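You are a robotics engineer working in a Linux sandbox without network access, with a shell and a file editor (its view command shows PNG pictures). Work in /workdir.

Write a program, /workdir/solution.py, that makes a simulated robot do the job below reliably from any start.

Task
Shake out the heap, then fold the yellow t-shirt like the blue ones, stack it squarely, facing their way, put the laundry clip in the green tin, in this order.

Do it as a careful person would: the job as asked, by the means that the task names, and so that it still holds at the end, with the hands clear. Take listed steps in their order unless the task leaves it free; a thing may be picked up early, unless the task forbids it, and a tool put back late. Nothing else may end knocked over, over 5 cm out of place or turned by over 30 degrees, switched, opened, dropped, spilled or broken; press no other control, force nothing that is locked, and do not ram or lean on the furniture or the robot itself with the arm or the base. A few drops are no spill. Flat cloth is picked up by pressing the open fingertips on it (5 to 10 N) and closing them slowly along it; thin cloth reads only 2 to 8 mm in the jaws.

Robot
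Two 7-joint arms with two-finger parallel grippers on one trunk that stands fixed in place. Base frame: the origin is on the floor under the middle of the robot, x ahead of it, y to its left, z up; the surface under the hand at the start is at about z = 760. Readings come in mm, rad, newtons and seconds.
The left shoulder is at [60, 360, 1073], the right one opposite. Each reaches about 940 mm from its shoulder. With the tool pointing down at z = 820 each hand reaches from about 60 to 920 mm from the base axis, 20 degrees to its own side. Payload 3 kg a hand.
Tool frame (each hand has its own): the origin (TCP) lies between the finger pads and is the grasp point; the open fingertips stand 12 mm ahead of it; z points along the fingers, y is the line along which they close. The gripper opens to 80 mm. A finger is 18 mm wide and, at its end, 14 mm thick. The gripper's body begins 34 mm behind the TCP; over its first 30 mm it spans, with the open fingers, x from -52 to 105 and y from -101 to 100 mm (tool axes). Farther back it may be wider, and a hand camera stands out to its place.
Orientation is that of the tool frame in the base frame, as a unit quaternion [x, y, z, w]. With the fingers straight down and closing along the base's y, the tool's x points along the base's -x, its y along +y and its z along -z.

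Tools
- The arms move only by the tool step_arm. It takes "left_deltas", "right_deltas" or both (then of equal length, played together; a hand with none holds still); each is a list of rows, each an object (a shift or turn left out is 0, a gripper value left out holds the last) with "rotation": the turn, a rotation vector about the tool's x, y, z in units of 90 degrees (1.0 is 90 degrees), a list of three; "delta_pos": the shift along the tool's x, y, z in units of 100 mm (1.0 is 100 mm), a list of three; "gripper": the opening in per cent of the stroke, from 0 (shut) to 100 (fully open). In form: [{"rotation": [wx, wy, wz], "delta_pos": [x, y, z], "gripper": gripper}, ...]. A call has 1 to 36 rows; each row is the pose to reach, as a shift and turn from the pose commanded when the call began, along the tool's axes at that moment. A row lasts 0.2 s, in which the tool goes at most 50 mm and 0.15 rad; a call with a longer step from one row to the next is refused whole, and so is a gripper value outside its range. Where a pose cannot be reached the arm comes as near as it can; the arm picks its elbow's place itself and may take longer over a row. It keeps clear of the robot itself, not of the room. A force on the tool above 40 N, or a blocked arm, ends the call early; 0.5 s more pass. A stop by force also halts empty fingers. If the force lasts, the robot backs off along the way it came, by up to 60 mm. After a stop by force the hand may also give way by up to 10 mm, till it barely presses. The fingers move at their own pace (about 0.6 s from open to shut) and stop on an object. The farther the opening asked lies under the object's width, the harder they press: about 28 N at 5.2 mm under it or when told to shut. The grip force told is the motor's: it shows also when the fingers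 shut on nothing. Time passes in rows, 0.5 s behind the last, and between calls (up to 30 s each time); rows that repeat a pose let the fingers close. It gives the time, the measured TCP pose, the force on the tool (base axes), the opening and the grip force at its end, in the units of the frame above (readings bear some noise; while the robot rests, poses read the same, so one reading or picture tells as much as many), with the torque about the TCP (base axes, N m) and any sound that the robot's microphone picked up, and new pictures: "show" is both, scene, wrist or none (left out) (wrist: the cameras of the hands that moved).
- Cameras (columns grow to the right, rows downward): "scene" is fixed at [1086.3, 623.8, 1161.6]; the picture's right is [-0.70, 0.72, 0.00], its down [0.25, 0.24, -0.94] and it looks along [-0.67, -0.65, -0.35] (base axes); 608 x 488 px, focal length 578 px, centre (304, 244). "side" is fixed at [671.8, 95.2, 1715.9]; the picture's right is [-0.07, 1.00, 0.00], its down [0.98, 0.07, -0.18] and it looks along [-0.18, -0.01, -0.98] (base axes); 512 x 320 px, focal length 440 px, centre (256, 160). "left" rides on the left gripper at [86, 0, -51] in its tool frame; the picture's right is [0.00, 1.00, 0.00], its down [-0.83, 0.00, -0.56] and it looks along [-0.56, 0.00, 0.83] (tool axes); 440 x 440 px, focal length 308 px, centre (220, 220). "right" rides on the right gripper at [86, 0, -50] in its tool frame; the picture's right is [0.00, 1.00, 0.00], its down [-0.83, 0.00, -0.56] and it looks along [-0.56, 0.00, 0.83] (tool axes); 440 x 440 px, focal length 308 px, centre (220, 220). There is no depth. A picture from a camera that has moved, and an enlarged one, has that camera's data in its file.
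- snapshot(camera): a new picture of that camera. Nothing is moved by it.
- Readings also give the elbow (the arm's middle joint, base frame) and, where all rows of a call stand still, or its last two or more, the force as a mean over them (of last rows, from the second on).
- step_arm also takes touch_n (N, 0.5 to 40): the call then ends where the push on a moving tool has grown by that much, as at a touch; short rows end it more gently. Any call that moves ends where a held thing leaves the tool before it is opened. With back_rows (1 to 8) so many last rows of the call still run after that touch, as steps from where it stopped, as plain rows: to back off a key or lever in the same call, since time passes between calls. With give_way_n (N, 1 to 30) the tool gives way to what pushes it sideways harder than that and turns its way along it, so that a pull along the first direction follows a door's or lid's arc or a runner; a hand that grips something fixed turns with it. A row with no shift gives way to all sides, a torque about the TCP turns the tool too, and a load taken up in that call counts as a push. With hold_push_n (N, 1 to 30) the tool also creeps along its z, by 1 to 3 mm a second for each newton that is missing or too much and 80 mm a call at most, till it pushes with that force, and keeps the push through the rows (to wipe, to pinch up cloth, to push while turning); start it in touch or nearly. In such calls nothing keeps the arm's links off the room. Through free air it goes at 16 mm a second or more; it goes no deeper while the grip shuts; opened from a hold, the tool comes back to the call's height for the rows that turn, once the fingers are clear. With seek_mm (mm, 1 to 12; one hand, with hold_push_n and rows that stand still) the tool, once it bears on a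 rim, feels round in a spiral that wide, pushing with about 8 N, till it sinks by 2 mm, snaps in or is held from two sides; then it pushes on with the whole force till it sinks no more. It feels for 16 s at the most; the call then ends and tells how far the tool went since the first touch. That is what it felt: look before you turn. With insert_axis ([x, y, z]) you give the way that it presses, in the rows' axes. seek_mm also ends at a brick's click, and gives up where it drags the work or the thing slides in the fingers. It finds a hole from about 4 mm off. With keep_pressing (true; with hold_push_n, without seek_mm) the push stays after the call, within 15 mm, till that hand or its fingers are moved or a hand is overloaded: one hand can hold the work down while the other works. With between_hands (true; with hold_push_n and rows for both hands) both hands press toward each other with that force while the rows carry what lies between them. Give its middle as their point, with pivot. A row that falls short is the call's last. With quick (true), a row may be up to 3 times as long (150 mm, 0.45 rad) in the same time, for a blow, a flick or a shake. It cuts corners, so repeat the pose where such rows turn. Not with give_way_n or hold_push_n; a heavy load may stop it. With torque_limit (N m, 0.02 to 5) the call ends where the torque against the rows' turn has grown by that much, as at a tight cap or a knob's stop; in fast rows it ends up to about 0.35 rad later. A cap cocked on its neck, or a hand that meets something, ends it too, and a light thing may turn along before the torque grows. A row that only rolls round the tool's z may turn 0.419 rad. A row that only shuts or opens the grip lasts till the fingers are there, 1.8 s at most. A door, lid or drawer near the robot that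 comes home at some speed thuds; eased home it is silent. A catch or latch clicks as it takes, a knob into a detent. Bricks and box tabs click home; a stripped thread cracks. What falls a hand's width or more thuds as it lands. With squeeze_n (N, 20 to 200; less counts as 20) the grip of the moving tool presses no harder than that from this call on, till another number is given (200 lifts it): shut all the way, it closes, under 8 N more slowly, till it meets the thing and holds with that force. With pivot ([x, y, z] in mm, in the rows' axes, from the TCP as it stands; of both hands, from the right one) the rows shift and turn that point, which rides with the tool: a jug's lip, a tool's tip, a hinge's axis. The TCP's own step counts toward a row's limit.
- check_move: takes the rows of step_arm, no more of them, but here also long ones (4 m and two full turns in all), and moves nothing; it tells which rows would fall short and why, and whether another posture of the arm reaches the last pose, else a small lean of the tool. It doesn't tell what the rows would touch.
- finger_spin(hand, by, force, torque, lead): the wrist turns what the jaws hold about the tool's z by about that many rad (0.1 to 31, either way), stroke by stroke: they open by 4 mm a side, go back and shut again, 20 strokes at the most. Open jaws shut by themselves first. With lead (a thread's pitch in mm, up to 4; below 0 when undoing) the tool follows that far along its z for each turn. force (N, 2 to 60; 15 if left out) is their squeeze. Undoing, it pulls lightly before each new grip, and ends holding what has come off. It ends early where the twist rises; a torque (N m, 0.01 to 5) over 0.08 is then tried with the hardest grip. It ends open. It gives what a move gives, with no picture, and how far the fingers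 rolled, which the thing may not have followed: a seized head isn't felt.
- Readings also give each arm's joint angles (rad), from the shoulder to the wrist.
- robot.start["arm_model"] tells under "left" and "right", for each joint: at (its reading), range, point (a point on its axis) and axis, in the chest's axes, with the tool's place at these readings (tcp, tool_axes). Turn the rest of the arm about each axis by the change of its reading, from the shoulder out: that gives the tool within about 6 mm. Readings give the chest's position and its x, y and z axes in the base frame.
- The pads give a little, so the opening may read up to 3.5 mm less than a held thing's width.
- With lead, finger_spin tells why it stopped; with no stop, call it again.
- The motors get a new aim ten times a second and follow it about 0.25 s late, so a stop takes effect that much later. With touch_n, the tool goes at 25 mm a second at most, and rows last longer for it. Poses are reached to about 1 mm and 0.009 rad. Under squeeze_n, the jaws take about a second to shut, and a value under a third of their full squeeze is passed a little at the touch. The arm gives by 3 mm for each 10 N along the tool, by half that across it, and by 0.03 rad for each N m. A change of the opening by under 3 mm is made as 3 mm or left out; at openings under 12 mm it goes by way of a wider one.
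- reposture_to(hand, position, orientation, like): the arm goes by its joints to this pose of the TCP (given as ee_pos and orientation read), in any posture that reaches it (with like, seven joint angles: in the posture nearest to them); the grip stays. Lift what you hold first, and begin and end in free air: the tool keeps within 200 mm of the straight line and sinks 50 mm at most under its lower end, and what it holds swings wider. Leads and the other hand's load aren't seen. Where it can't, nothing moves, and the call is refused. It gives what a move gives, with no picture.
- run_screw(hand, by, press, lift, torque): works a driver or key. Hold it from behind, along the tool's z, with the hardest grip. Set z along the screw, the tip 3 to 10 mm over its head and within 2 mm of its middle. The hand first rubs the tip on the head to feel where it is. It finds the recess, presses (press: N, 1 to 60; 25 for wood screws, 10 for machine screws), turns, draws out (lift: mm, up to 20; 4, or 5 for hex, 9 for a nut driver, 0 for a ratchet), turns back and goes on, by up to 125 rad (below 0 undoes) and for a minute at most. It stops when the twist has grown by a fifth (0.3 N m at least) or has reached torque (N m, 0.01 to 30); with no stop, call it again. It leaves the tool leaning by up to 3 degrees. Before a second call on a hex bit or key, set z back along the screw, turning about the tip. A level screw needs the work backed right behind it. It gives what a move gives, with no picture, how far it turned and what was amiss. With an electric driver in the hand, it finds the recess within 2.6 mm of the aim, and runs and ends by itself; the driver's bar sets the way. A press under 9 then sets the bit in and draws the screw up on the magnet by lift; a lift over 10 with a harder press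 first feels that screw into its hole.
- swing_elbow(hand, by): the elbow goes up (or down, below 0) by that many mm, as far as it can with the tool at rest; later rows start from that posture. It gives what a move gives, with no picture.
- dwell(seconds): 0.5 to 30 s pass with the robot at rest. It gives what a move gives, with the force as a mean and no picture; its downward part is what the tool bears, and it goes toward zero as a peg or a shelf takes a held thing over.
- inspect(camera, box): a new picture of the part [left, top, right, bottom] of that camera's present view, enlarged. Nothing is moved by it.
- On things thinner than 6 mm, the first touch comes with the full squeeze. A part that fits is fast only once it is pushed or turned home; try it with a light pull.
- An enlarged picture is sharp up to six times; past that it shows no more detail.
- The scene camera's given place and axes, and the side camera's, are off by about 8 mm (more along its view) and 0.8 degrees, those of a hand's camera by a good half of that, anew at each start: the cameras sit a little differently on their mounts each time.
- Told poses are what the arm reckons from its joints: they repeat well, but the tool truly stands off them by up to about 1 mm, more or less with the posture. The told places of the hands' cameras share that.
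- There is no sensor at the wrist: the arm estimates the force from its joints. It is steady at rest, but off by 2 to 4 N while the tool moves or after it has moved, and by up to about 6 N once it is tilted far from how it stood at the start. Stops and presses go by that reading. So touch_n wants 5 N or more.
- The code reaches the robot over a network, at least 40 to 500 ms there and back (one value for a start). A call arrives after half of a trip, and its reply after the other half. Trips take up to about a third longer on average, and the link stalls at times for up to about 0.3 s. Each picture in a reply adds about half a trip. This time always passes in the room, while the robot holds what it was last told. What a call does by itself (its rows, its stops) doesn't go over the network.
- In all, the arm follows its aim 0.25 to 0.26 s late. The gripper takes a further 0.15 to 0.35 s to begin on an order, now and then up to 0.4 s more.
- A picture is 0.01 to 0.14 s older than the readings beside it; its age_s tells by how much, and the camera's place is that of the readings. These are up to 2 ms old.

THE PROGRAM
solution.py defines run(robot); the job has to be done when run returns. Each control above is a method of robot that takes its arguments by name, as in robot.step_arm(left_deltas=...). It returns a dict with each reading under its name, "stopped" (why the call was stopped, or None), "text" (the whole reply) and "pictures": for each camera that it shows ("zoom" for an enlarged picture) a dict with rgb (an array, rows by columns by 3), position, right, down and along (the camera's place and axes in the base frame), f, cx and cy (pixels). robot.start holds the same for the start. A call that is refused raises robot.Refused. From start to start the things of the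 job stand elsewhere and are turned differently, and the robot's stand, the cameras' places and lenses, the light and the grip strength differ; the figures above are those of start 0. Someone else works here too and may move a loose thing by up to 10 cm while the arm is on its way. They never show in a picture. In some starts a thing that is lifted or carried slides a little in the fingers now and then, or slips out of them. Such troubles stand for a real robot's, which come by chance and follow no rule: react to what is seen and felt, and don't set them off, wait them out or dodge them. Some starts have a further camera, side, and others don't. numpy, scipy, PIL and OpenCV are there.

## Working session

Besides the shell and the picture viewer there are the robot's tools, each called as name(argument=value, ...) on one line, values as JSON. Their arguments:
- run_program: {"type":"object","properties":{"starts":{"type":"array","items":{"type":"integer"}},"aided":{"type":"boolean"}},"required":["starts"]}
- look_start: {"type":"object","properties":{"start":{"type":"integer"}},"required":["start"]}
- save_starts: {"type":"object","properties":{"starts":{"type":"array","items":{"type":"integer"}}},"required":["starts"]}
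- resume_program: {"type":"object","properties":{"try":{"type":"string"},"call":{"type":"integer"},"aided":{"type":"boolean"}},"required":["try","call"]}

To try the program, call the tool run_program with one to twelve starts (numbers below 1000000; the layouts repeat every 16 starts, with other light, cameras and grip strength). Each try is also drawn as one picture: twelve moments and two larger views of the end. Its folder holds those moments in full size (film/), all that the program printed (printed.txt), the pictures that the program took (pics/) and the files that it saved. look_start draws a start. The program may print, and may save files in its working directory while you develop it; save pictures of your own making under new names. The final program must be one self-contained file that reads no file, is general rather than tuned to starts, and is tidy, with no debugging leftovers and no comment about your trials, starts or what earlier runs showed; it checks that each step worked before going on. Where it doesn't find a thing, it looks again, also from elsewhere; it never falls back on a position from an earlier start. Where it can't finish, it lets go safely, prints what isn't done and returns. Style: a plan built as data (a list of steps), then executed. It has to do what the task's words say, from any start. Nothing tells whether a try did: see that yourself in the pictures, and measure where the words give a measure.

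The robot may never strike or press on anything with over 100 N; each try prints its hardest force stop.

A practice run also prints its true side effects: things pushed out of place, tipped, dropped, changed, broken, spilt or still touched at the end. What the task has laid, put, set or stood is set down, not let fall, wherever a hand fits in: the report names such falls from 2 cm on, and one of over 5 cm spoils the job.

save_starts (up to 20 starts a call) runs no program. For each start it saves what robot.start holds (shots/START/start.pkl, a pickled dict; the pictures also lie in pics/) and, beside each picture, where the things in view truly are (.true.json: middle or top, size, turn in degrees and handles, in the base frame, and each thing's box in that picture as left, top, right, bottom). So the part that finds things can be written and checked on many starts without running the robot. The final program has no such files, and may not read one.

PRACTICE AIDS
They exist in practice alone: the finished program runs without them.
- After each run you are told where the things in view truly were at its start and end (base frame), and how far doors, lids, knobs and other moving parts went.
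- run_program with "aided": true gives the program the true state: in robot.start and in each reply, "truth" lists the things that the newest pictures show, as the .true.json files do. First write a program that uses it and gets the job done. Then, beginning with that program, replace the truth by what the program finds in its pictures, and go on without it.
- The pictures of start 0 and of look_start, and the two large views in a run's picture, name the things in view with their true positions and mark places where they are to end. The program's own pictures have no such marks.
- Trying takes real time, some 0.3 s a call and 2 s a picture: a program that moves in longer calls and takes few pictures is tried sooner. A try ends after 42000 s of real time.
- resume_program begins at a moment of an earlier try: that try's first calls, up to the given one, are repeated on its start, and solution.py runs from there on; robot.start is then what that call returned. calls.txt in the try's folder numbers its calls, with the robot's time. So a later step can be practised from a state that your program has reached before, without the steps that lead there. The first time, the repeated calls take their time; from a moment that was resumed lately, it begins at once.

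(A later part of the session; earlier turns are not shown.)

```bash
cd /workdir; ls; ls dev; wc -l dev/f1.py dev/f2.py dev/f3.py dev/fdbg.py; cat mk.sh; cat dev/f1.py
```

```text
__pycache__
dev
mk.sh
mont.py
pics
runs
shots
show.py
solution.py
start0
base.py
dbg.py
e1.py
e10.py
e11.py
e12.py
e2.py
e3.py
e4.py
e5.py
e6.py
e7.py
e8.py
e9.py
f1.py
f2.py
f3.py
fake.py
fake2.py
fdbg.py
geo.py
lg.py
t1.py
t10.py
t11.py
t2.py
t3.py
t4.py
t5.py
t6.py
t7.py
t8.py
t9.py
u.py
v.py
vis.py
  215 dev/f1.py
  267 dev/f2.py
  450 dev/f3.py
   38 dev/fdbg.py
  970 total
#!/bin/bash
# mk.sh dev | final
cd /workdir/dev
if [ "$1" = final ]; then cat f1.py f2.py f3.py | grep -v '#dbg' > /workdir/solution.py; else cat f1.py f2.py f3.py fdbg.py ${2:-} > /workdir/solution.py; fi
python3 -m py_compile /workdir/solution.py && echo built
"""Shakes out the yellow t-shirt, folds it onto the pile of blue ones and puts the laundry clip in the green tin.

The shirt is hung from both hands and trailed onto the table, first by its sleeves and then by its hem, till it lies
flat and face up. It is folded across by a pinch along its waist, and its sides are folded in as it is laid on the
pile. Both hands must reach the pile for that, so its tray is slid nearer and back again afterwards.

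Lengths are in mm and angles in degrees, in the robot's base frame.
"""
from collections import namedtuple

import cv2
import numpy as np
from scipy import ndimage
from scipy.spatial.transform import Rotation

X, Y, Z = np.eye(3)
HANDS = ("left", "right")
SIDE = {"left": 1.0, "right": -1.0}
SHOULDER = {hand: np.array([60.0, 360.0 * SIDE[hand], 1073.0]) for hand in HANDS}
FINGERS_DOWN = np.diag([-1.0, 1.0, -1.0])
WRIST_REACH = 706.0
CAMERA_CORNERS = np.array([[x, y, z] for x, z in ((69, -62), (86, -50), (104, -38)) for y in (-22, 22)], float)
TABLE = 760.0


class Trouble(Exception):
    """A step did not work out."""


def unit(v):
    return np.asarray(v, float) / max(np.linalg.norm(v), 1e-9)


def heading(yaw):
    return np.array([np.cos(np.radians(yaw)), np.sin(np.radians(yaw)), 0.0])


def bearing(v):
    return float(np.degrees(np.arctan2(v[1], v[0])))


def nearest(yaw, about, period=180.0):
    return (yaw - about + period / 2) % period - period / 2 + about


def level(p, z=0.0):
    return np.array([p[0], p[1], z], float)


def apart(p, q):
    return float(np.hypot(p[0] - q[0], p[1] - q[1]))


class Place(namedtuple("Place", "centre yaw")):
    """Where a thing lies on the table, and which way its own x axis points."""

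    def at(self, ahead, left=0.0, z=0.0):
        return level(self.centre, z) + ahead * heading(self.yaw) + left * heading(self.yaw + 90)

    def local(self, points):
        return (np.asarray(points)[..., :2] - self.centre[:2]) @ np.c_[heading(self.yaw), heading(self.yaw + 90)][:2]

    def covers(self, points, size, margin=0.0):
        return (np.abs(self.local(points)) < np.array(size[:2]) / 2 + margin).all(-1)


# ---------------------------------------------------------------- moving

def tool_axes(yaw, pitch=0.0, roll=0.0):
    """Fingers down, then pitched away from the camera's side, rolled, and turned about the vertical."""
    return Rotation.from_euler("ZXY", [yaw, roll, -pitch], degrees=True).as_matrix() @ FINGERS_DOWN


def stretch(hand, p, axes):
    """How far the wrist is from the shoulder with the tool at this pose."""
    out = p - 207.0 * axes[:, 2] - SHOULDER[hand]
    return np.linalg.norm(out - 88.0 * unit(out - (out @ axes[:, 2]) * axes[:, 2]))


def leaned(hand, p, axes):
    """The tool's axes, leaned away from the shoulder as far as it takes to reach p."""
    if stretch(hand, p, axes) <= WRIST_REACH:
        return axes
    hinge = unit(np.cross(axes[:, 2], p - SHOULDER[hand]))
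    low, high = 0.0, 1.1
    for _ in range(9):
        middle = (low + high) / 2
        if stretch(hand, p, Rotation.from_rotvec(hinge * middle).as_matrix() @ axes) > WRIST_REACH:
            low = middle
        else:
            high = middle
    return Rotation.from_rotvec(hinge * high).as_matrix() @ axes


def rotation_from(a, b):
    return Rotation.from_matrix(a.T @ b).as_rotvec()


def to(p=None, yaw=None, pitch=None, roll=None, grip=None):
    """One hand's part of a waypoint; what is left out stays as it is."""
    aim = [*([None] * 3 if p is None else p), yaw, pitch, roll]
    return np.array([np.nan if v is None else v for v in aim], float), grip


def pair(middle, span, turn=0.0, pitch=(0, 0), tilt=(0, 0), grip=None):
    """Both hands side by side with their cameras outward; turn swings the left one away from the robot.

    Pitch leans a hand toward its camera, tilt leans it toward the side that faced the robot before the turn.
    """
    half = heading(90 - turn) * span / 2
    return {hand: to(np.asarray(middle) + SIDE[hand] * half, -90 * SIDE[hand] - turn, p, t * SIDE[hand], grip)
            for hand, p, t in zip(HANDS, pitch, tilt)}


def paced(waypoint, step):
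    """The waypoint, approached in rows of at most this length."""
    return {**waypoint, "step": step}


PAUSE = {}
Row = namedtuple("Row", "p axes grip aim")


class Arms:
    """Plays waypoints, each a dict of to() by hand, as rows of step_arm."""

    def __init__(self, robot):
        self.robot = robot
        self.now = robot.start
        self.told = {hand: (self.position(hand), self.axes(hand)) for hand in HANDS}
        self.aim = {}
        for hand in HANDS:
            yaw, roll, pitch = Rotation.from_matrix(self.axes(hand) @ FINGERS_DOWN).as_euler("ZXY", degrees=True)
            self.aim[hand] = np.r_[self.position(hand), nearest(yaw, -45 * SIDE[hand], 360), -pitch, roll]

    def position(self, hand):
        return np.array(self.now[hand + "_ee_pos"], float)

    def axes(self, hand):
        return Rotation.from_quat(self.now[hand + "_orientation"]).as_matrix()

    def opening(self, hand):
        return self.now[hand + "_opening"]

    def shifted(self, shift, hands=HANDS, grip=None):
        return {hand: to(self.aim[hand][:3] + shift, grip=grip) for hand in hands}

    def rows(self, way, step, turn):
        hands = [hand for hand in HANDS if any(hand in waypoint for waypoint in way)]
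        aim = {hand: self.aim[hand] for hand in hands}
        last = {hand: self.told[hand] for hand in hands}
        rows = []
        for waypoint in way:
            wish = {hand: waypoint.get(hand, to()) for hand in hands}
            change = {hand: np.nan_to_num(wish[hand][0] - aim[hand]) for hand in hands}
            stride = waypoint.get("step", step)
            count = int(np.ceil(max(max(np.linalg.norm(c[:3]) / stride, np.radians(np.linalg.norm(c[3:])) / turn, 1)
                                    for c in change.values()) - 1e-6))
            for _ in range(count):
                aim = {hand: aim[hand] + change[hand] / count for hand in hands}
                pose = {hand: (a[:3], leaned(hand, a[:3], tool_axes(*a[3:]))) for hand, a in aim.items()}
                moves = {hand: (pose[hand][0] - last[hand][0], rotation_from(last[hand][1], pose[hand][1]))
                         for hand in hands}
                parts = int(np.ceil(max(max(np.linalg.norm(d) / (stride + 4), np.linalg.norm(r) / (turn + 0.008), 1)
                                        for d, r in moves.values())))
                for k in np.arange(1, parts + 1) / parts:
                    rows.append({hand: Row(last[hand][0] + k * d, last[hand][1] @ Rotation.from_rotvec(k * r).as_matrix(),
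                                           wish[hand][1], aim[hand]) for hand, (d, r) in moves.items()})
                last = pose
        return rows

    def delta(self, hand, row):
        p, axes = self.told[hand]
        delta = {"delta_pos": (axes.T @ (row.p - p) / 100).tolist(),
                 "rotation": (rotation_from(axes, row.axes) / (np.pi / 2)).tolist()}
        if row.grip is not None:
            delta["gripper"] = float(np.clip(row.grip / 0.8, 0, 100))
        return delta

    def miss(self, hand, row):
        """How far the hand is from a row; a turn counts as the travel of a point 150 mm away."""
        return max(np.linalg.norm(self.position(hand) - row.p),
                   150 * np.linalg.norm(rotation_from(self.axes(hand), row.axes)))

    def play(self, *way, step=45.0, turn=0.138, show="none", **options):
        """Tells whether the hands got to the last waypoint."""
        rows = self.rows(way, step, turn)
        pressing = "hold_push_n" in options
        for first in range(0, len(rows), 36):
            batch = rows[first:first + 36]
            deltas = {hand + "_deltas": [self.delta(hand, row[hand]) for row in batch] for hand in batch[0]}
            self.now = self.robot.step_arm(**deltas, **options, show=show if first + 36 >= len(rows) else "none")
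            arrived = not self.now["stopped"]
            for hand, row in batch[-1].items():
                if self.now["stopped"] or pressing or self.miss(hand, row) > 14:
                    reached = min((row[hand] for row in batch), key=lambda row: self.miss(hand, row))
                    self.told[hand] = (self.position(hand), self.axes(hand))
                    self.aim[hand] = np.r_[self.position(hand), reached.aim[3:]]
                    arrived &= pressing or self.miss(hand, row) < 30
                else:
                    self.told[hand], self.aim[hand] = (row.p, row.axes), row.aim
            if not arrived:
                return False
        return True

    def go(self, *way, **options):
        if not self.play(*way, **options):
            raise Trouble(self.now["stopped"] or "a hand did not get where it was sent")

    def fly(self, *way, step=90.0, **options):
        """A brisk move through free air."""
        self.go(*way, step=step, turn=0.3, quick=True, **options)

    def view(self, hand):
        return self.now["pictures"][hand]
```

```bash
cd /workdir; cat dev/f2.py
```

```text
# ---------------------------------------------------------------- seeing

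CELL = 2.0
TRAY_SIZE = (270, 240, 9)
PILE_SIZE = (229, 189, 46)
BASKET_SIZE = (220, 270, 60)
TIN_SIZE = (120, 80, 30)
CLIP_SIZE = (80, 22, 16)

# The shirt's own frame has its origin in the big pad of the paw print and its x axis toward the collar.
COLLAR_TIP = 203
BODY_HALF_WIDTH = 158
PAW = [(0, 0, 23), (25, 40, 9), (48, 14, 9), (48, -14, 9), (25, -40, 9)]

COLOURS = {
    "yellow": lambda red, yellow: (yellow - red > 0.42) & (red > 0.03),
    "blue": lambda red, yellow: (red < 0.0) & (yellow < 0.04),
    "green": lambda red, yellow: (red < 0.0) & (yellow > 0.08),
    "red": lambda red, yellow: (red > 0.5) & (red - yellow > 0.25),
}


def tones(picture):
    """The logs of red over green, of green over blue, and of green."""
    r, g, b = np.moveaxis(np.log(cv2.GaussianBlur(picture["rgb"].astype(np.float32), (0, 0), 0.8) + 2.0), -1, 0)
    return r - g, g - b, g


def patches(mask, least=0):
    """The connected parts of a mask, the largest first."""
    labels, count = ndimage.label(mask)
    areas = np.bincount(labels.ravel())[1:]
    return [labels == k + 1 for k in np.argsort(-areas) if areas[k] >= least]


def coloured(picture, colour):
    return ndimage.binary_opening(COLOURS[colour](*tones(picture)[:2]), np.ones((2, 2)))


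def shirt_in(picture):
    """The largest patch of yellow cloth, with its print filled in."""
    found = patches(ndimage.binary_opening(coloured(picture, "yellow"), np.ones((3, 3))), 200)
    return ndimage.binary_fill_holes(found[0]) if found else np.zeros(picture["rgb"].shape[:2], bool)


def shows_print(picture):
    """Whether there is a round brown spot with cloth all round it."""
    red, yellow, green = tones(picture)
    cloth = yellow - red > 0.36
    for spot in patches(ndimage.binary_opening((yellow - red < 0.26) & (red > 0.3), iterations=2), 150):
        ring = ndimage.binary_dilation(spot, iterations=10) & ~ndimage.binary_dilation(spot, iterations=6)
        if cloth[ring].mean() > 0.9 and np.median(green[spot]) < np.median(green[ring]) - 0.3:
            return True
    return False


class Map:
    """A top view of part of the table: rows run along x, columns along y."""

    def __init__(self, centre, half_x, half_y):
        self.corner = np.array([centre[0] - half_x, centre[1] - half_y], float)
        steps = [np.arange(0, 2 * half, CELL) for half in (half_x, half_y)]
        self.xy = self.corner + np.stack(np.meshgrid(*steps, indexing="ij"), -1)

    def pixels(self, picture, z):
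        ray = np.dstack([self.xy, np.full(self.xy.shape[:2], z)]) - picture["position"]
        depth = np.maximum(ray @ picture["along"], 1.0)
        return [(picture[centre] - 0.5 + picture["f"] * (ray @ picture[axis]) / depth).astype(np.float32)
                for centre, axis in (("cx", "right"), ("cy", "down"))]

    def lay(self, picture, image, z):
        """An image from the picture's camera, as it would lie on the plane at height z; 0 out of view."""
        return cv2.remap(image.astype(np.float32), *self.pixels(picture, z), cv2.INTER_LINEAR)

    def seen(self, picture, z):
        return self.lay(picture, np.ones(picture["rgb"].shape[:2]), z) > 0.99

    def at(self, values, points):
        cells = np.rint((np.asarray(points)[..., :2] - self.corner) / CELL).astype(int)
        return values[tuple(np.moveaxis(np.clip(cells, 0, np.array(values.shape) - 1), -1, 0))]

    def fit(self, values, pattern, yaws, near, within):
        """The place where a pattern matches the values best, and the mean value that it finds there."""
        weights = pattern.weights
        far = np.linalg.norm(self.xy - np.asarray(near)[:2], axis=2) > within
        best = (-np.inf, None)
        for yaw in yaws:
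            turn = cv2.getRotationMatrix2D((len(weights) // 2,) * 2, float(yaw), 1.0)
            kernel = cv2.warpAffine(weights, turn, weights.shape)
            match = cv2.filter2D(values.astype(np.float32), -1, kernel, borderType=cv2.BORDER_CONSTANT)
            match[far] = -np.inf
            cell = np.unravel_index(np.argmax(match), match.shape)
            if match[cell] > best[0]:
                best = (float(match[cell]), Place(level(self.xy[cell]), float(yaw)))
        return best[1], best[0] / np.abs(weights).sum()


class Pattern:
    """Weights that are positive just inside an outline and negative just outside it."""

    def __init__(self, radius):
        steps = np.arange(-int(radius / CELL), int(radius / CELL) + 1) * CELL
        self.xy = np.stack(np.meshgrid(steps, steps, indexing="ij"), -1)
        self.weights = np.zeros(self.xy.shape[:2], np.float32)

    def edges(self, corners, width, weight=1.0):
        """Adds a line through corners that run clockwise round the thing, seen from above."""
        for a, b in zip(np.array(corners, float), np.array(corners[1:], float)):
            way = unit(b - a)
            along, inward = (self.xy - a) @ way, (self.xy - a) @ [way[1], -way[0]]
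            band = (along >= 0) & (along < np.linalg.norm(b - a))
            self.weights += weight * band * np.clip(inward / CELL, -1, 1) * np.clip(1.5 - 1.5 * np.abs(inward) / width, 0, 1)
        return self

    def spots(self, spots, weight):
        """Adds round holes (x, y, radius), each of the same weight."""
        for x, y, radius in spots:
            distance = np.linalg.norm(self.xy - [x, y], axis=2)
            hole, ring = distance < radius - 2, np.abs(distance - radius - 5) < 3
            self.weights += weight * (ring / ring.sum() - hole / hole.sum())
        return self


def rectangle(size, width):
    x, y = size[0] / 2, size[1] / 2
    return Pattern(np.hypot(x, y) + 2 * width).edges([(x, y), (x, -y), (-x, -y), (-x, y), (x, y)], width)


def find_coloured(picture, near, colour, size, slack):
    """A patch of this colour and of about this size, with its x axis along its length."""
    area = Map(near, 260, 330)
    top = TABLE + size[2]
    seen = ndimage.binary_erosion(area.seen(picture, top), iterations=2)
    mask = ndimage.binary_closing(area.lay(picture, coloured(picture, colour), top) > 0.5, iterations=3)
    for patch in patches(mask, 0.3 * size[0] * size[1] / CELL ** 2):
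        centre, sides, angle = cv2.minAreaRect(area.xy[patch].astype(np.float32))
        if seen[patch].all() and np.abs(np.sort(sides)[::-1] - size[:2]).max() < slack:
            return Place(level(centre), nearest(angle + 90 * (sides[1] > sides[0]), -45))
    return None


def find_clip(picture, near):
    return find_coloured(picture, near, "red", CLIP_SIZE, 22)


def find_tin(picture, near):
    return find_coloured(picture, near, "green", TIN_SIZE, 28)


def find_pile(picture, near):
    return find_coloured(picture, near, "blue", PILE_SIZE, 50)


def find_tray(picture, near, table_edge):
    """The tray is of a warmer brown than the table; the shirts on it count as part of it."""
    red, yellow, _ = tones(picture)
    area = Map(near, 300, 300)
    top = TABLE + 7
    on_table = area.seen(picture, top) & (area.xy[..., 0] > table_edge + 2)
    blue = area.lay(picture, ndimage.binary_dilation(coloured(picture, "blue"), iterations=3), top) > 0.5
    warmth = area.lay(picture, red + yellow, top)
    warmth = np.clip((warmth - np.percentile(warmth[on_table & ~blue], 35)) / 0.2 - 1, -1, 1)
    values = np.where(blue, 1, warmth) * on_table
    place, score = area.fit(values, rectangle(TRAY_SIZE, 8), np.arange(-40, 41, 4), near, 130)
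    place, score = area.fit(values, rectangle(TRAY_SIZE, 8), place.yaw + np.arange(-3, 3.1, 0.75), place.centre, 20)
    note('tray score',round(score,2))  #dbg
    return place if score > 0.35 else None


def find_basket(picture, near):
    """The basket's rim is brighter and warmer than what lies round it."""
    area = Map(near, 260, 330)
    top = TABLE + BASKET_SIZE[2]
    image = sum(tones(picture))
    values = area.lay(picture, image - np.median(image), top)
    place, score = area.fit(values, rectangle(BASKET_SIZE, 7), np.arange(-14, 15, 2), near, 150)
    note('basket score',round(score,3))  #dbg
    return place if score > 0.04 else None


def find_table_edge(picture):
    """The x of the table's front edge, where the warm brown of the floor ends."""
    area = Map(picture["position"] + 104 * X, 100, 200)
    red, yellow, _ = tones(picture)
    profile = np.median(area.lay(picture, red + yellow, TABLE), axis=1)
    drop = profile[:-4] - profile[4:]
    return float(area.xy[2 + np.argmax(drop), 0, 0]) if drop.max() > 0.08 else None


class Cloth:
    """The shirt on the plane at height z, as both hand cameras see it."""

    def __init__(self, pictures, centre, z, table_edge):
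        self.map = area = Map(centre, 300, 340)
        views = [np.where(area.seen(p, z), area.lay(p, shirt_in(p), z), np.nan) for p in pictures]
        self.mask = np.fmin.reduce(views) > 0.5
        self.points = area.xy[self.mask]
        if len(self.points) < 2000:
            raise Trouble("the shirt is not in view")
        self.on_table = area.xy[..., 0] > table_edge + 4
        plain = np.mean([area.lay(p, coloured(p, "yellow"), z) for p in pictures], axis=0) * self.mask
        self.values = (2 * plain - 1) * self.on_table

    def share(self, start, end):
        """How much of a line lies on the cloth."""
        return self.map.at(self.mask, np.linspace(start, end, 40)).mean()

    def extent(self, start, way):
        """How far the cloth goes on from a point."""
        steps = np.arange(0, 330, CELL)
        return float(steps[np.argmin(self.map.at(self.mask, start + steps[:, None] * way))])

    def tips(self):
        """The two points that lie farthest apart across the table, by hand."""
        way = heading(max(range(50, 131, 5), key=lambda yaw: np.ptp(self.points @ heading(yaw)[:2])))[:2]
        return {hand: self.points[np.argmax(self.points @ way * SIDE[hand])] for hand in HANDS}

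    def hold_near(self, tip, yaw, gap):
        """The place nearest to a tip, turned by about this yaw, where both fingers land on cloth."""
        inside = ndimage.distance_transform_edt(self.mask & self.on_table) * CELL
        spots = self.points[np.linalg.norm(self.points - tip, axis=1) < 110]
        options = []
        for turn in range(-40, 41, 10):
            finger = heading(yaw + turn + 90)[:2] * (gap / 2 + 7)
            room = np.minimum(self.map.at(inside, spots + finger), self.map.at(inside, spots - finger))
            cost = np.linalg.norm(spots - tip, axis=1) + 6 * np.maximum(0, 7 - room) + 0.15 * abs(turn)
            options.append((cost.min(), Place(level(spots[np.argmin(cost)]), yaw + turn)))
        return min(options, key=lambda option: option[0])[1]

    def hem(self):
        """The middle of a straight near edge as wide as the body, with x into the cloth, and its length."""
        yaw = 0.0
        near = self.points[self.points[:, 0] < self.points[:, 0].min() + 130]
        for _ in range(2):
            left, right = (level(near[np.argmax(near @ heading(yaw + 135 * side)[:2])]) for side in (1, -1))
            yaw = bearing(left - right) - 90
        hem, half = Place((left + right) / 2, yaw), apart(left, right) / 2
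        straight = self.share(hem.at(22, half - 20), hem.at(22, 20 - half)) > 0.9 and \
            self.share(hem.at(-28, half), hem.at(-28, -half)) < 0.1
        note('hem',hem,half*2,straight)  #dbg
        return (hem, 2 * half) if straight and 120 < half < 180 and abs(yaw) < 35 else None

    def face(self, yaws):
        """The shirt's own frame, if the print shows and the collar points about one of these ways."""
        paw = Pattern(70).spots(PAW, 1.0)
        place, score = self.map.fit(self.values, paw, [yaw + turn for yaw in yaws for turn in range(-30, 31, 5)],
                                    self.points.mean(0), 220)
        note('paw',place,round(score,2))  #dbg
        if score < 0.55:
            return None
        body = Pattern(265).spots(PAW, 200.0)
        body.edges([(-190, BODY_HALF_WIDTH), (10, BODY_HALF_WIDTH)], 14)
        body.edges([(10, -BODY_HALF_WIDTH), (-190, -BODY_HALF_WIDTH)], 14)
        place = self.map.fit(self.values, body, place.yaw + np.arange(-5, 5.1), place.centre, 5)[0]
        collar = self.collar(place)
        return place if collar is None else Place(place.centre, nearest(bearing(collar - place.centre), place.yaw))

    def collar(self, shirt):
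        """The middle between the two points of the collar, if they stand out."""
        ahead, left = shirt.local(self.points).T
        tips = [self.points[np.argmax(ahead - 0.1 * np.abs(left - v) - 1000 * (np.abs(left - v) > 24))] for v in (50, -50)]
        middle = level(np.mean(tips, axis=0))
        fits = abs(apart(*tips) - 102) < 16 and abs(apart(middle, shirt.centre) - COLLAR_TIP) < 20
        note('collar',middle,apart(*tips),apart(middle, shirt.centre),fits)  #dbg
        return middle if fits else None
```

```bash
cd /workdir; sed -n 1,330p dev/f3.py
```

```text
# ---------------------------------------------------------------- the job

SIZES = {"clip": CLIP_SIZE, "tin": TIN_SIZE, "pile": PILE_SIZE, "tray": TRAY_SIZE}
SEARCH_SPOTS = [(760, 330), (760, 560), (760, 100), (760, -130), (700, 760)]
CROSS_FOLD = 19
PACKET_HALF_WIDTH = 88


class Job:
    def __init__(self, robot):
        self.arms = Arms(robot)
        self.camera_error = np.zeros(2)
        self.places = {}
        self.home = {}
        self.edge = self.lane = self.fold_line = self.shirt = None

    # Looking

    def picture(self, hand):
        picture = dict(self.arms.view(hand))
        if hand == "left":
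            picture["position"] = picture["position"] - self.arms.axes(hand)[:, :2] @ self.camera_error
        return picture

    def clear(self):
        """A waypoint that takes both hands straight up, above all things on the table."""
        return {hand: to(level(aim, max(aim[2], TABLE + 150))) for hand, aim in self.arms.aim.items()}

    def peer(self, spot, height, yaw=0.0, hand="left"):
        """A picture with the spot in its middle; the other hand makes room."""
        p = level(spot, TABLE + height) - heading(yaw) * (0.68 * height - 52)
        other = HANDS[hand == "left"]
        aside = p[1] - SIDE[hand] * max(400, SIDE[hand] * (p[1] - self.arms.aim[other][1]))
        self.arms.play(self.clear(), {hand: to(p, yaw, 0, 0, 80), other: to([560, aside, 1100], 0, 0, 0, 80)}, PAUSE,
                       step=90, turn=0.3, quick=True, show="wrist")
        return self.picture(hand)

    def find(self, name, picture, near):
        if name == "tray":
            return find_tray(picture, near, self.edge)
        return {"clip": find_clip, "tin": find_tin, "pile": find_pile}[name](picture, near)

    def search(self, name):
        """Looks along the table from high up till the thing shows, and notes what else is in view."""
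        last = [self.places.pop(name).centre] if name in self.places else []
        for spot in last + SEARCH_SPOTS:
            picture = self.peer(spot, 360)
            self.edge = self.edge or find_table_edge(picture)
            for thing in {"clip", "tin", "pile", name} - set(self.places):
                place = self.find(thing, picture, spot)
                if place:
                    self.places[thing] = place
            if name in self.places:
                return
        raise Trouble(f"the {name} is not in view")

    def locate(self, name, yaw=0.0):
        """Where the thing is now, from a close look."""
        for attempt in range(3):
            if attempt or name not in self.places:
                self.search(name)
            last = self.places[name]
            spot = last.at(-100) if name == "tray" else last.centre
            place = self.find(name, self.peer(spot, 200 + SIZES[name][2], yaw), last.centre)
            if place:
                self.places[name] = place
                compare(self, name, place)  #dbg
                return place
        raise Trouble(f"the {name} is not in view")

    def view_shirt(self, hands=HANDS, z=TABLE + 4):
        mark('look')  #dbg
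        self.arms.play(self.clear(), pair(level(self.shirt, 1080), 330, grip=80), PAUSE,
                       step=90, turn=0.3, quick=True, show="wrist")
        cloth = Cloth([self.picture(hand) for hand in hands], self.shirt, z, self.edge)
        self.shirt = cloth.points.mean(0)
        return cloth

    def find_shirt(self):
        for spot in [(760, 0), (760, -300), (760, 300)]:
            area = Map(spot, 260, 330)
            picture = self.peer(spot, 360, hand="right")
            cloth = area.lay(picture, shirt_in(picture), TABLE + 40) > 0.5
            if cloth.sum() * CELL ** 2 > 12000:
                return area.xy[cloth].mean(0)
        raise Trouble("the shirt is not in view")

    def calibrate(self):
        """Looks at the tin from two sides, which tells how far the left camera sits off its told place."""
        for _ in range(2):
            (first, a), (second, b) = [(self.locate("tin", yaw).centre[:2], self.arms.axes("left")[:2, :2])
                                       for yaw in (0, -90)]
            error = np.linalg.solve(a - b, first - second)
            note('camera error', error.round(1))  #dbg
            if np.linalg.norm(error) < 20:
                self.camera_error += error
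                return

    def survey(self):
        self.shirt = self.find_shirt()
        beside = self.shirt - [10, 340]
        basket = find_basket(self.peer(beside, 400, hand="right"), beside)
        self.places["basket"] = basket or Place(level(beside - [0, 300]), 0.0)
        compare(self, 'basket', self.places["basket"])  #dbg
        self.search("pile")
        if self.edge is None:
            raise Trouble("the table's edge is not in view")
        self.places["tray"] = self.places["pile"]
        self.home["tray"] = self.locate("tray")
        self.calibrate()
        rim = self.places["basket"].at(0, BASKET_SIZE[1] / 2)[1]
        self.fold_line = max(rim + 32, -125)
        self.dock = Place(np.array([self.edge + 145, self.fold_line + 385, 0]), 10.0)
        note('edge', self.edge, 'rim', rim, 'fold', self.fold_line, 'shirt', self.shirt)  #dbg

    # The clip, the tin and the tray

    def carry_clip(self, goal, floor):
        """Takes the clip and sets it down at the goal, on a floor this far above the table."""
        arms = self.arms
        clip = self.locate("clip")
        yaw = nearest(clip.yaw, -45)
        mark('over clip')  #dbg
        arms.fly({"left": to(clip.at(0, 0, TABLE + 110), yaw, grip=50)}, PAUSE, show="wrist")
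        seen = find_clip(self.picture("left"), clip.centre)
        if not seen or apart(seen.centre, clip.centre) > 12:
            raise Trouble("the clip has moved")
        arms.go({"left": to(seen.at(0, 0, TABLE + 45))}, paced({"left": to(seen.at(0, 0, TABLE + 17))}, 15), step=35)
        mark('clip')  #dbg
        arms.go({"left": to(grip=0)})
        if not 10 < arms.opening("left") < 28:
            raise Trouble("the clip is not in the fingers")
        arms.go({"left": to(seen.at(0, 0, TABLE + 60))},
                {"left": to(goal.at(0, 0, TABLE + 60), nearest(goal.yaw, -45))},
                paced({"left": to(goal.at(0, 0, TABLE + 18 + floor))}, 15))
        if arms.opening("left") < 10:
            raise Trouble("the clip has slipped out")
        arms.go({"left": to(grip=30)}, {"left": to(goal.at(0, 0, TABLE + 110))})
        self.places["clip"] = goal

    def shift_tin(self, goal):
        """Draws the tin along the table by its end wall, with the fingers inside it."""
        for _ in range(4):
            tin = self.locate("tin", -90)
            self.home.setdefault("tin", tin)
            if apart(tin.centre, goal.centre) < 20:
                return
            end = np.sign(tin.local(goal.centre)[0])
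            aim = Place(goal.centre, nearest(goal.yaw, tin.yaw))
            mark('tin')  #dbg
            self.arms.fly({"left": to(tin.at(20 * end, 0, TABLE + 90), tin.yaw, grip=22)},
                          paced({"left": to(tin.at(20 * end, 0, TABLE + 24))}, 25),
                          paced({"left": to(aim.at(45 * end, 0, TABLE + 24), aim.yaw)}, 20),
                          {"left": to(aim.at(35 * end, 0, TABLE + 26))}, {"left": to(aim.at(35 * end, 0, TABLE + 90))})
            self.places["tin"] = aim
        raise Trouble("the tin does not go where it should")

    def slide_tray(self, goal, slack, pitch):
        """Presses both fingertips on the tray's near rim and takes the tray along."""
        arms = self.arms
        for _ in range(5):
            tray = self.locate("tray")
            if apart(tray.centre, goal.centre) < slack and abs(tray.yaw - goal.yaw) < slack / 2:
                return
            slant = Z * np.cos(np.radians(pitch)) - heading(tray.yaw) * np.sin(np.radians(pitch))
            rim = tray.at(-135, 0, TABLE + TRAY_SIZE[2])
            mark('over rim!')  #dbg
            arms.fly({"left": to(rim + 110 * slant, tray.yaw, pitch, grip=80)},
                     paced({"left": to(rim + 52 * slant)}, 35), paced({"left": to(rim + 21 * slant)}, 15))
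            arms.go({"left": to()}, PAUSE, PAUSE, hold_push_n=22)
            ahead, left = tray.local(arms.position("left"))
            near, far = sorted((tray, goal), key=lambda place: place.centre[0])
            corner = Place(np.array([far.centre[0], near.centre[1], 0]), far.yaw)
            way = [corner, goal] if apart(tray.centre, goal.centre) > 60 else [goal]
            mark('slid!')  #dbg
            arms.go(*[{"left": to(place.at(ahead, left, arms.aim["left"][2]), place.yaw)} for place in way],
                    step=18, hold_push_n=22)
            arms.fly(arms.shifted(80 * slant, ["left"]), step=30)
            self.places["tray"] = goal
        raise Trouble("the tray does not go where it should")

    def make_room(self):
        """Moves the tin out of the tray's way."""
        tin = self.places["tin"]
        free = max(self.dock.centre[1] + 225, self.home["tray"].centre[1] + 115)
        if tin.centre[1] < free:
            self.shift_tin(Place(np.array([tin.centre[0], free + 20, 0]), tin.yaw))

    def set_clip_aside(self):
        self.carry_clip(Place(np.array([self.edge + 90, self.places["tin"].centre[1] + 130, 0]), 0.0), 0)

    def widen_lane(self):
        """Moves the tray to the left if the shirt needs the room, and finds the middle of that room."""
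        tray = self.home["tray"]
        if tray.centre[1] < self.dock.centre[1] - 10:
            self.slide_tray(Place(np.array([tray.centre[0], self.dock.centre[1] + 10, 0]), 0.0), 25, 6)
        rim = self.places["basket"].at(0, BASKET_SIZE[1] / 2)[1]
        left = self.places["tray"].at(-135, -120)[1]
        self.lane = max((rim + left) / 2, left - 225)

    def fetch_tray(self):
        self.slide_tray(self.dock, 12, 6)

    def return_tray(self):
        self.slide_tray(self.home["tray"], 25, 18)

    def return_tin(self):
        if "tin" in self.home:
            self.shift_tin(self.home["tin"])

    def stow_clip(self):
        self.carry_clip(self.locate("tin", -90), 3)
        tin = self.locate("tin", -90)
        clip = find_clip(self.picture("left"), tin.centre)
        if not clip or not tin.covers(clip.centre, TIN_SIZE, -12):
            raise Trouble("the clip is not in the tin")

    # The shirt

    def camera_pitch(self, place, pitch):
        """The pitch, lessened till the camera of a hand that pinches here clears the basket and the pile."""
        while pitch > -12:
            corners = place.at(0, 0, TABLE + 14) + CAMERA_CORNERS @ tool_axes(place.yaw, pitch).T
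            if not any((self.places[name].covers(corners, size, margin) & (corners[:, 2] < TABLE + size[2] + 3)).any()
                       for name, size, margin in (("basket", BASKET_SIZE, 10), ("tray", PILE_SIZE, 2))):
                break
            pitch -= 1
        return pitch

    def pinch(self, holds, gap, force=7, pitch=(0, 0), thick=0):
        """Presses the open fingertips of both hands on the cloth and closes them along it."""
        pitches = {hand: self.camera_pitch(holds[hand], wish) for hand, wish in zip(HANDS, pitch)}
        note('pinch', holds, pitches)  #dbg

        def above(height):
            return {hand: to(hold.at(0, 0, TABLE + height), hold.yaw, pitches[hand], 0, gap) for hand, hold in holds.items()}

        mark('over')  #dbg
        self.arms.fly(above(170), paced(above(70), 50), paced(above(21 + thick), 25))
        mark('pinched!')  #dbg
        self.arms.go(*[{hand: to(grip=grip) for hand in HANDS} for grip in (gap, gap, 0)], hold_push_n=force)
        self.check_hold()

    def check_hold(self):
        for hand in HANDS:
            if self.arms.opening(hand) < 0.8:
                raise Trouble(f"the {hand} hand holds no cloth")

    def shake(self, stroke, times):
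        mark('shaken!')  #dbg
        self.arms.go(*[self.arms.shifted(np.array(stroke) * k) for k in [1, 0] * times + [0]],
                     step=140, turn=0.43, quick=True)
        self.check_hold()

    def let_go(self, gap=45):
        return {hand: to(grip=gap) for hand in HANDS}

    def shake_out(self):
        """Hangs the shirt by its two outermost points, shakes it and trails it onto the table, the hem nearest."""
        arms, cloth = self.arms, self.view_shirt()
        holds = {hand: cloth.hold_near(tip, -90 * SIDE[hand], 40) for hand, tip in cloth.tips().items()}
        width = apart(holds["left"].centre, holds["right"].centre)
        span = 385 if width < 260 else min(385, width + 15)

        def at(x, z, span=span):
            return pair([x, self.lane, z], span)

        self.pinch(holds, 40, pitch=(10, 10), thick=3)
        mark('hang')  #dbg
        arms.fly(arms.shifted(130 * Z), at(660, 1050, max(span - 55, min(width, span))), at(520, 1170), step=70)
        self.shake((40, 0, -70), 3)
        mark('trail!')  #dbg
        arms.go(paced(at(self.edge - 58, 960), 80), at(680, 880), at(self.edge + 237, 900), step=55, quick=True)
        arms.go(at(self.edge + 232, 820, 250), self.let_go(), at(self.edge + 232, 910, 250))
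        self.shirt = np.array([670, self.lane])

    def spread(self):
        """Hangs the shirt by the corners of its hem and lays it out toward the side that brings its front up."""
        arms = self.arms
        found = self.view_shirt().hem()
        if not found:
            raise Trouble("the hem does not lie flat")
        hem, width = found
        inset = max(32, self.edge + 36 - hem.centre[0])
        reach = {hand: width / 2 - 18 for hand in HANDS}
        while self.places["tray"].covers(hem.at(inset + 32, reach["left"]), TRAY_SIZE, 16):
            reach["left"] -= 4
        span = min(sum(reach.values()) - 5, 258)

        def at(x, z):
            return pair([x, self.lane, z], span)

        self.pinch({hand: Place(hem.at(inset, SIDE[hand] * reach[hand]), hem.yaw - 90 * SIDE[hand]) for hand in HANDS}, 36)
        mark('hang')  #dbg
        arms.fly(arms.shifted(100 * Z), at(620, 1100), at(500, 1210), step=70)
        self.shake((40, 0, -60), 2)
        mark('trail!')  #dbg
        arms.go(paced(at(self.edge - 58, 990), 80), at(680, 915), at(765, 920), step=55, quick=True, show="wrist")
        self.check_hold()
        if any(shows_print(self.picture(hand)) for hand in HANDS):
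            mark('forward!')  #dbg
            arms.go(at(808, 895), at(815, 815))
        else:
            mark('lifted!')  #dbg
            arms.fly(at(780, 1060), at(862, 1185), PAUSE, step=60)
            mark('draped!')  #dbg
            arms.go(at(862, 1150), at(460, 800))
        arms.go(self.let_go(), arms.shifted(100 * Z))
        self.shirt = np.array([690, self.lane])

    def fold_across(self):
        """Lifts the shirt by a ridge across its waist, turns it and lays it down with the collar to the left."""
        arms, cloth = self.arms, self.view_shirt()
        shirt = cloth.face((0, 180))
        if not shirt:
            raise Trouble("the shirt's front does not show")
        waist = Place(shirt.at(-CROSS_FOLD), nearest(shirt.yaw, 0))
        reach = {hand: cloth.extent(waist.centre, heading(waist.yaw + 90 * SIDE[hand])) - 26 for hand in HANDS}
        note('shirt', shirt, reach)  #dbg
        if not all(105 < r < 165 for r in reach.values()):
            raise Trouble("the shirt does not lie flat")
        reach = {hand: min(r, 136) for hand, r in reach.items()}
        self.pinch({hand: Place(waist.at(0, SIDE[hand] * reach[hand]), waist.yaw - 90 * SIDE[hand]) for hand in HANDS}, 36)
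        span = sum(reach.values())
        sense = -1 if np.cos(np.radians(shirt.yaw)) > 0 else 1
        x = self.edge + 102 + sense * (reach["left"] - reach["right"]) / 2

        def at(y, z, share=1.0, lean=1.0):
```

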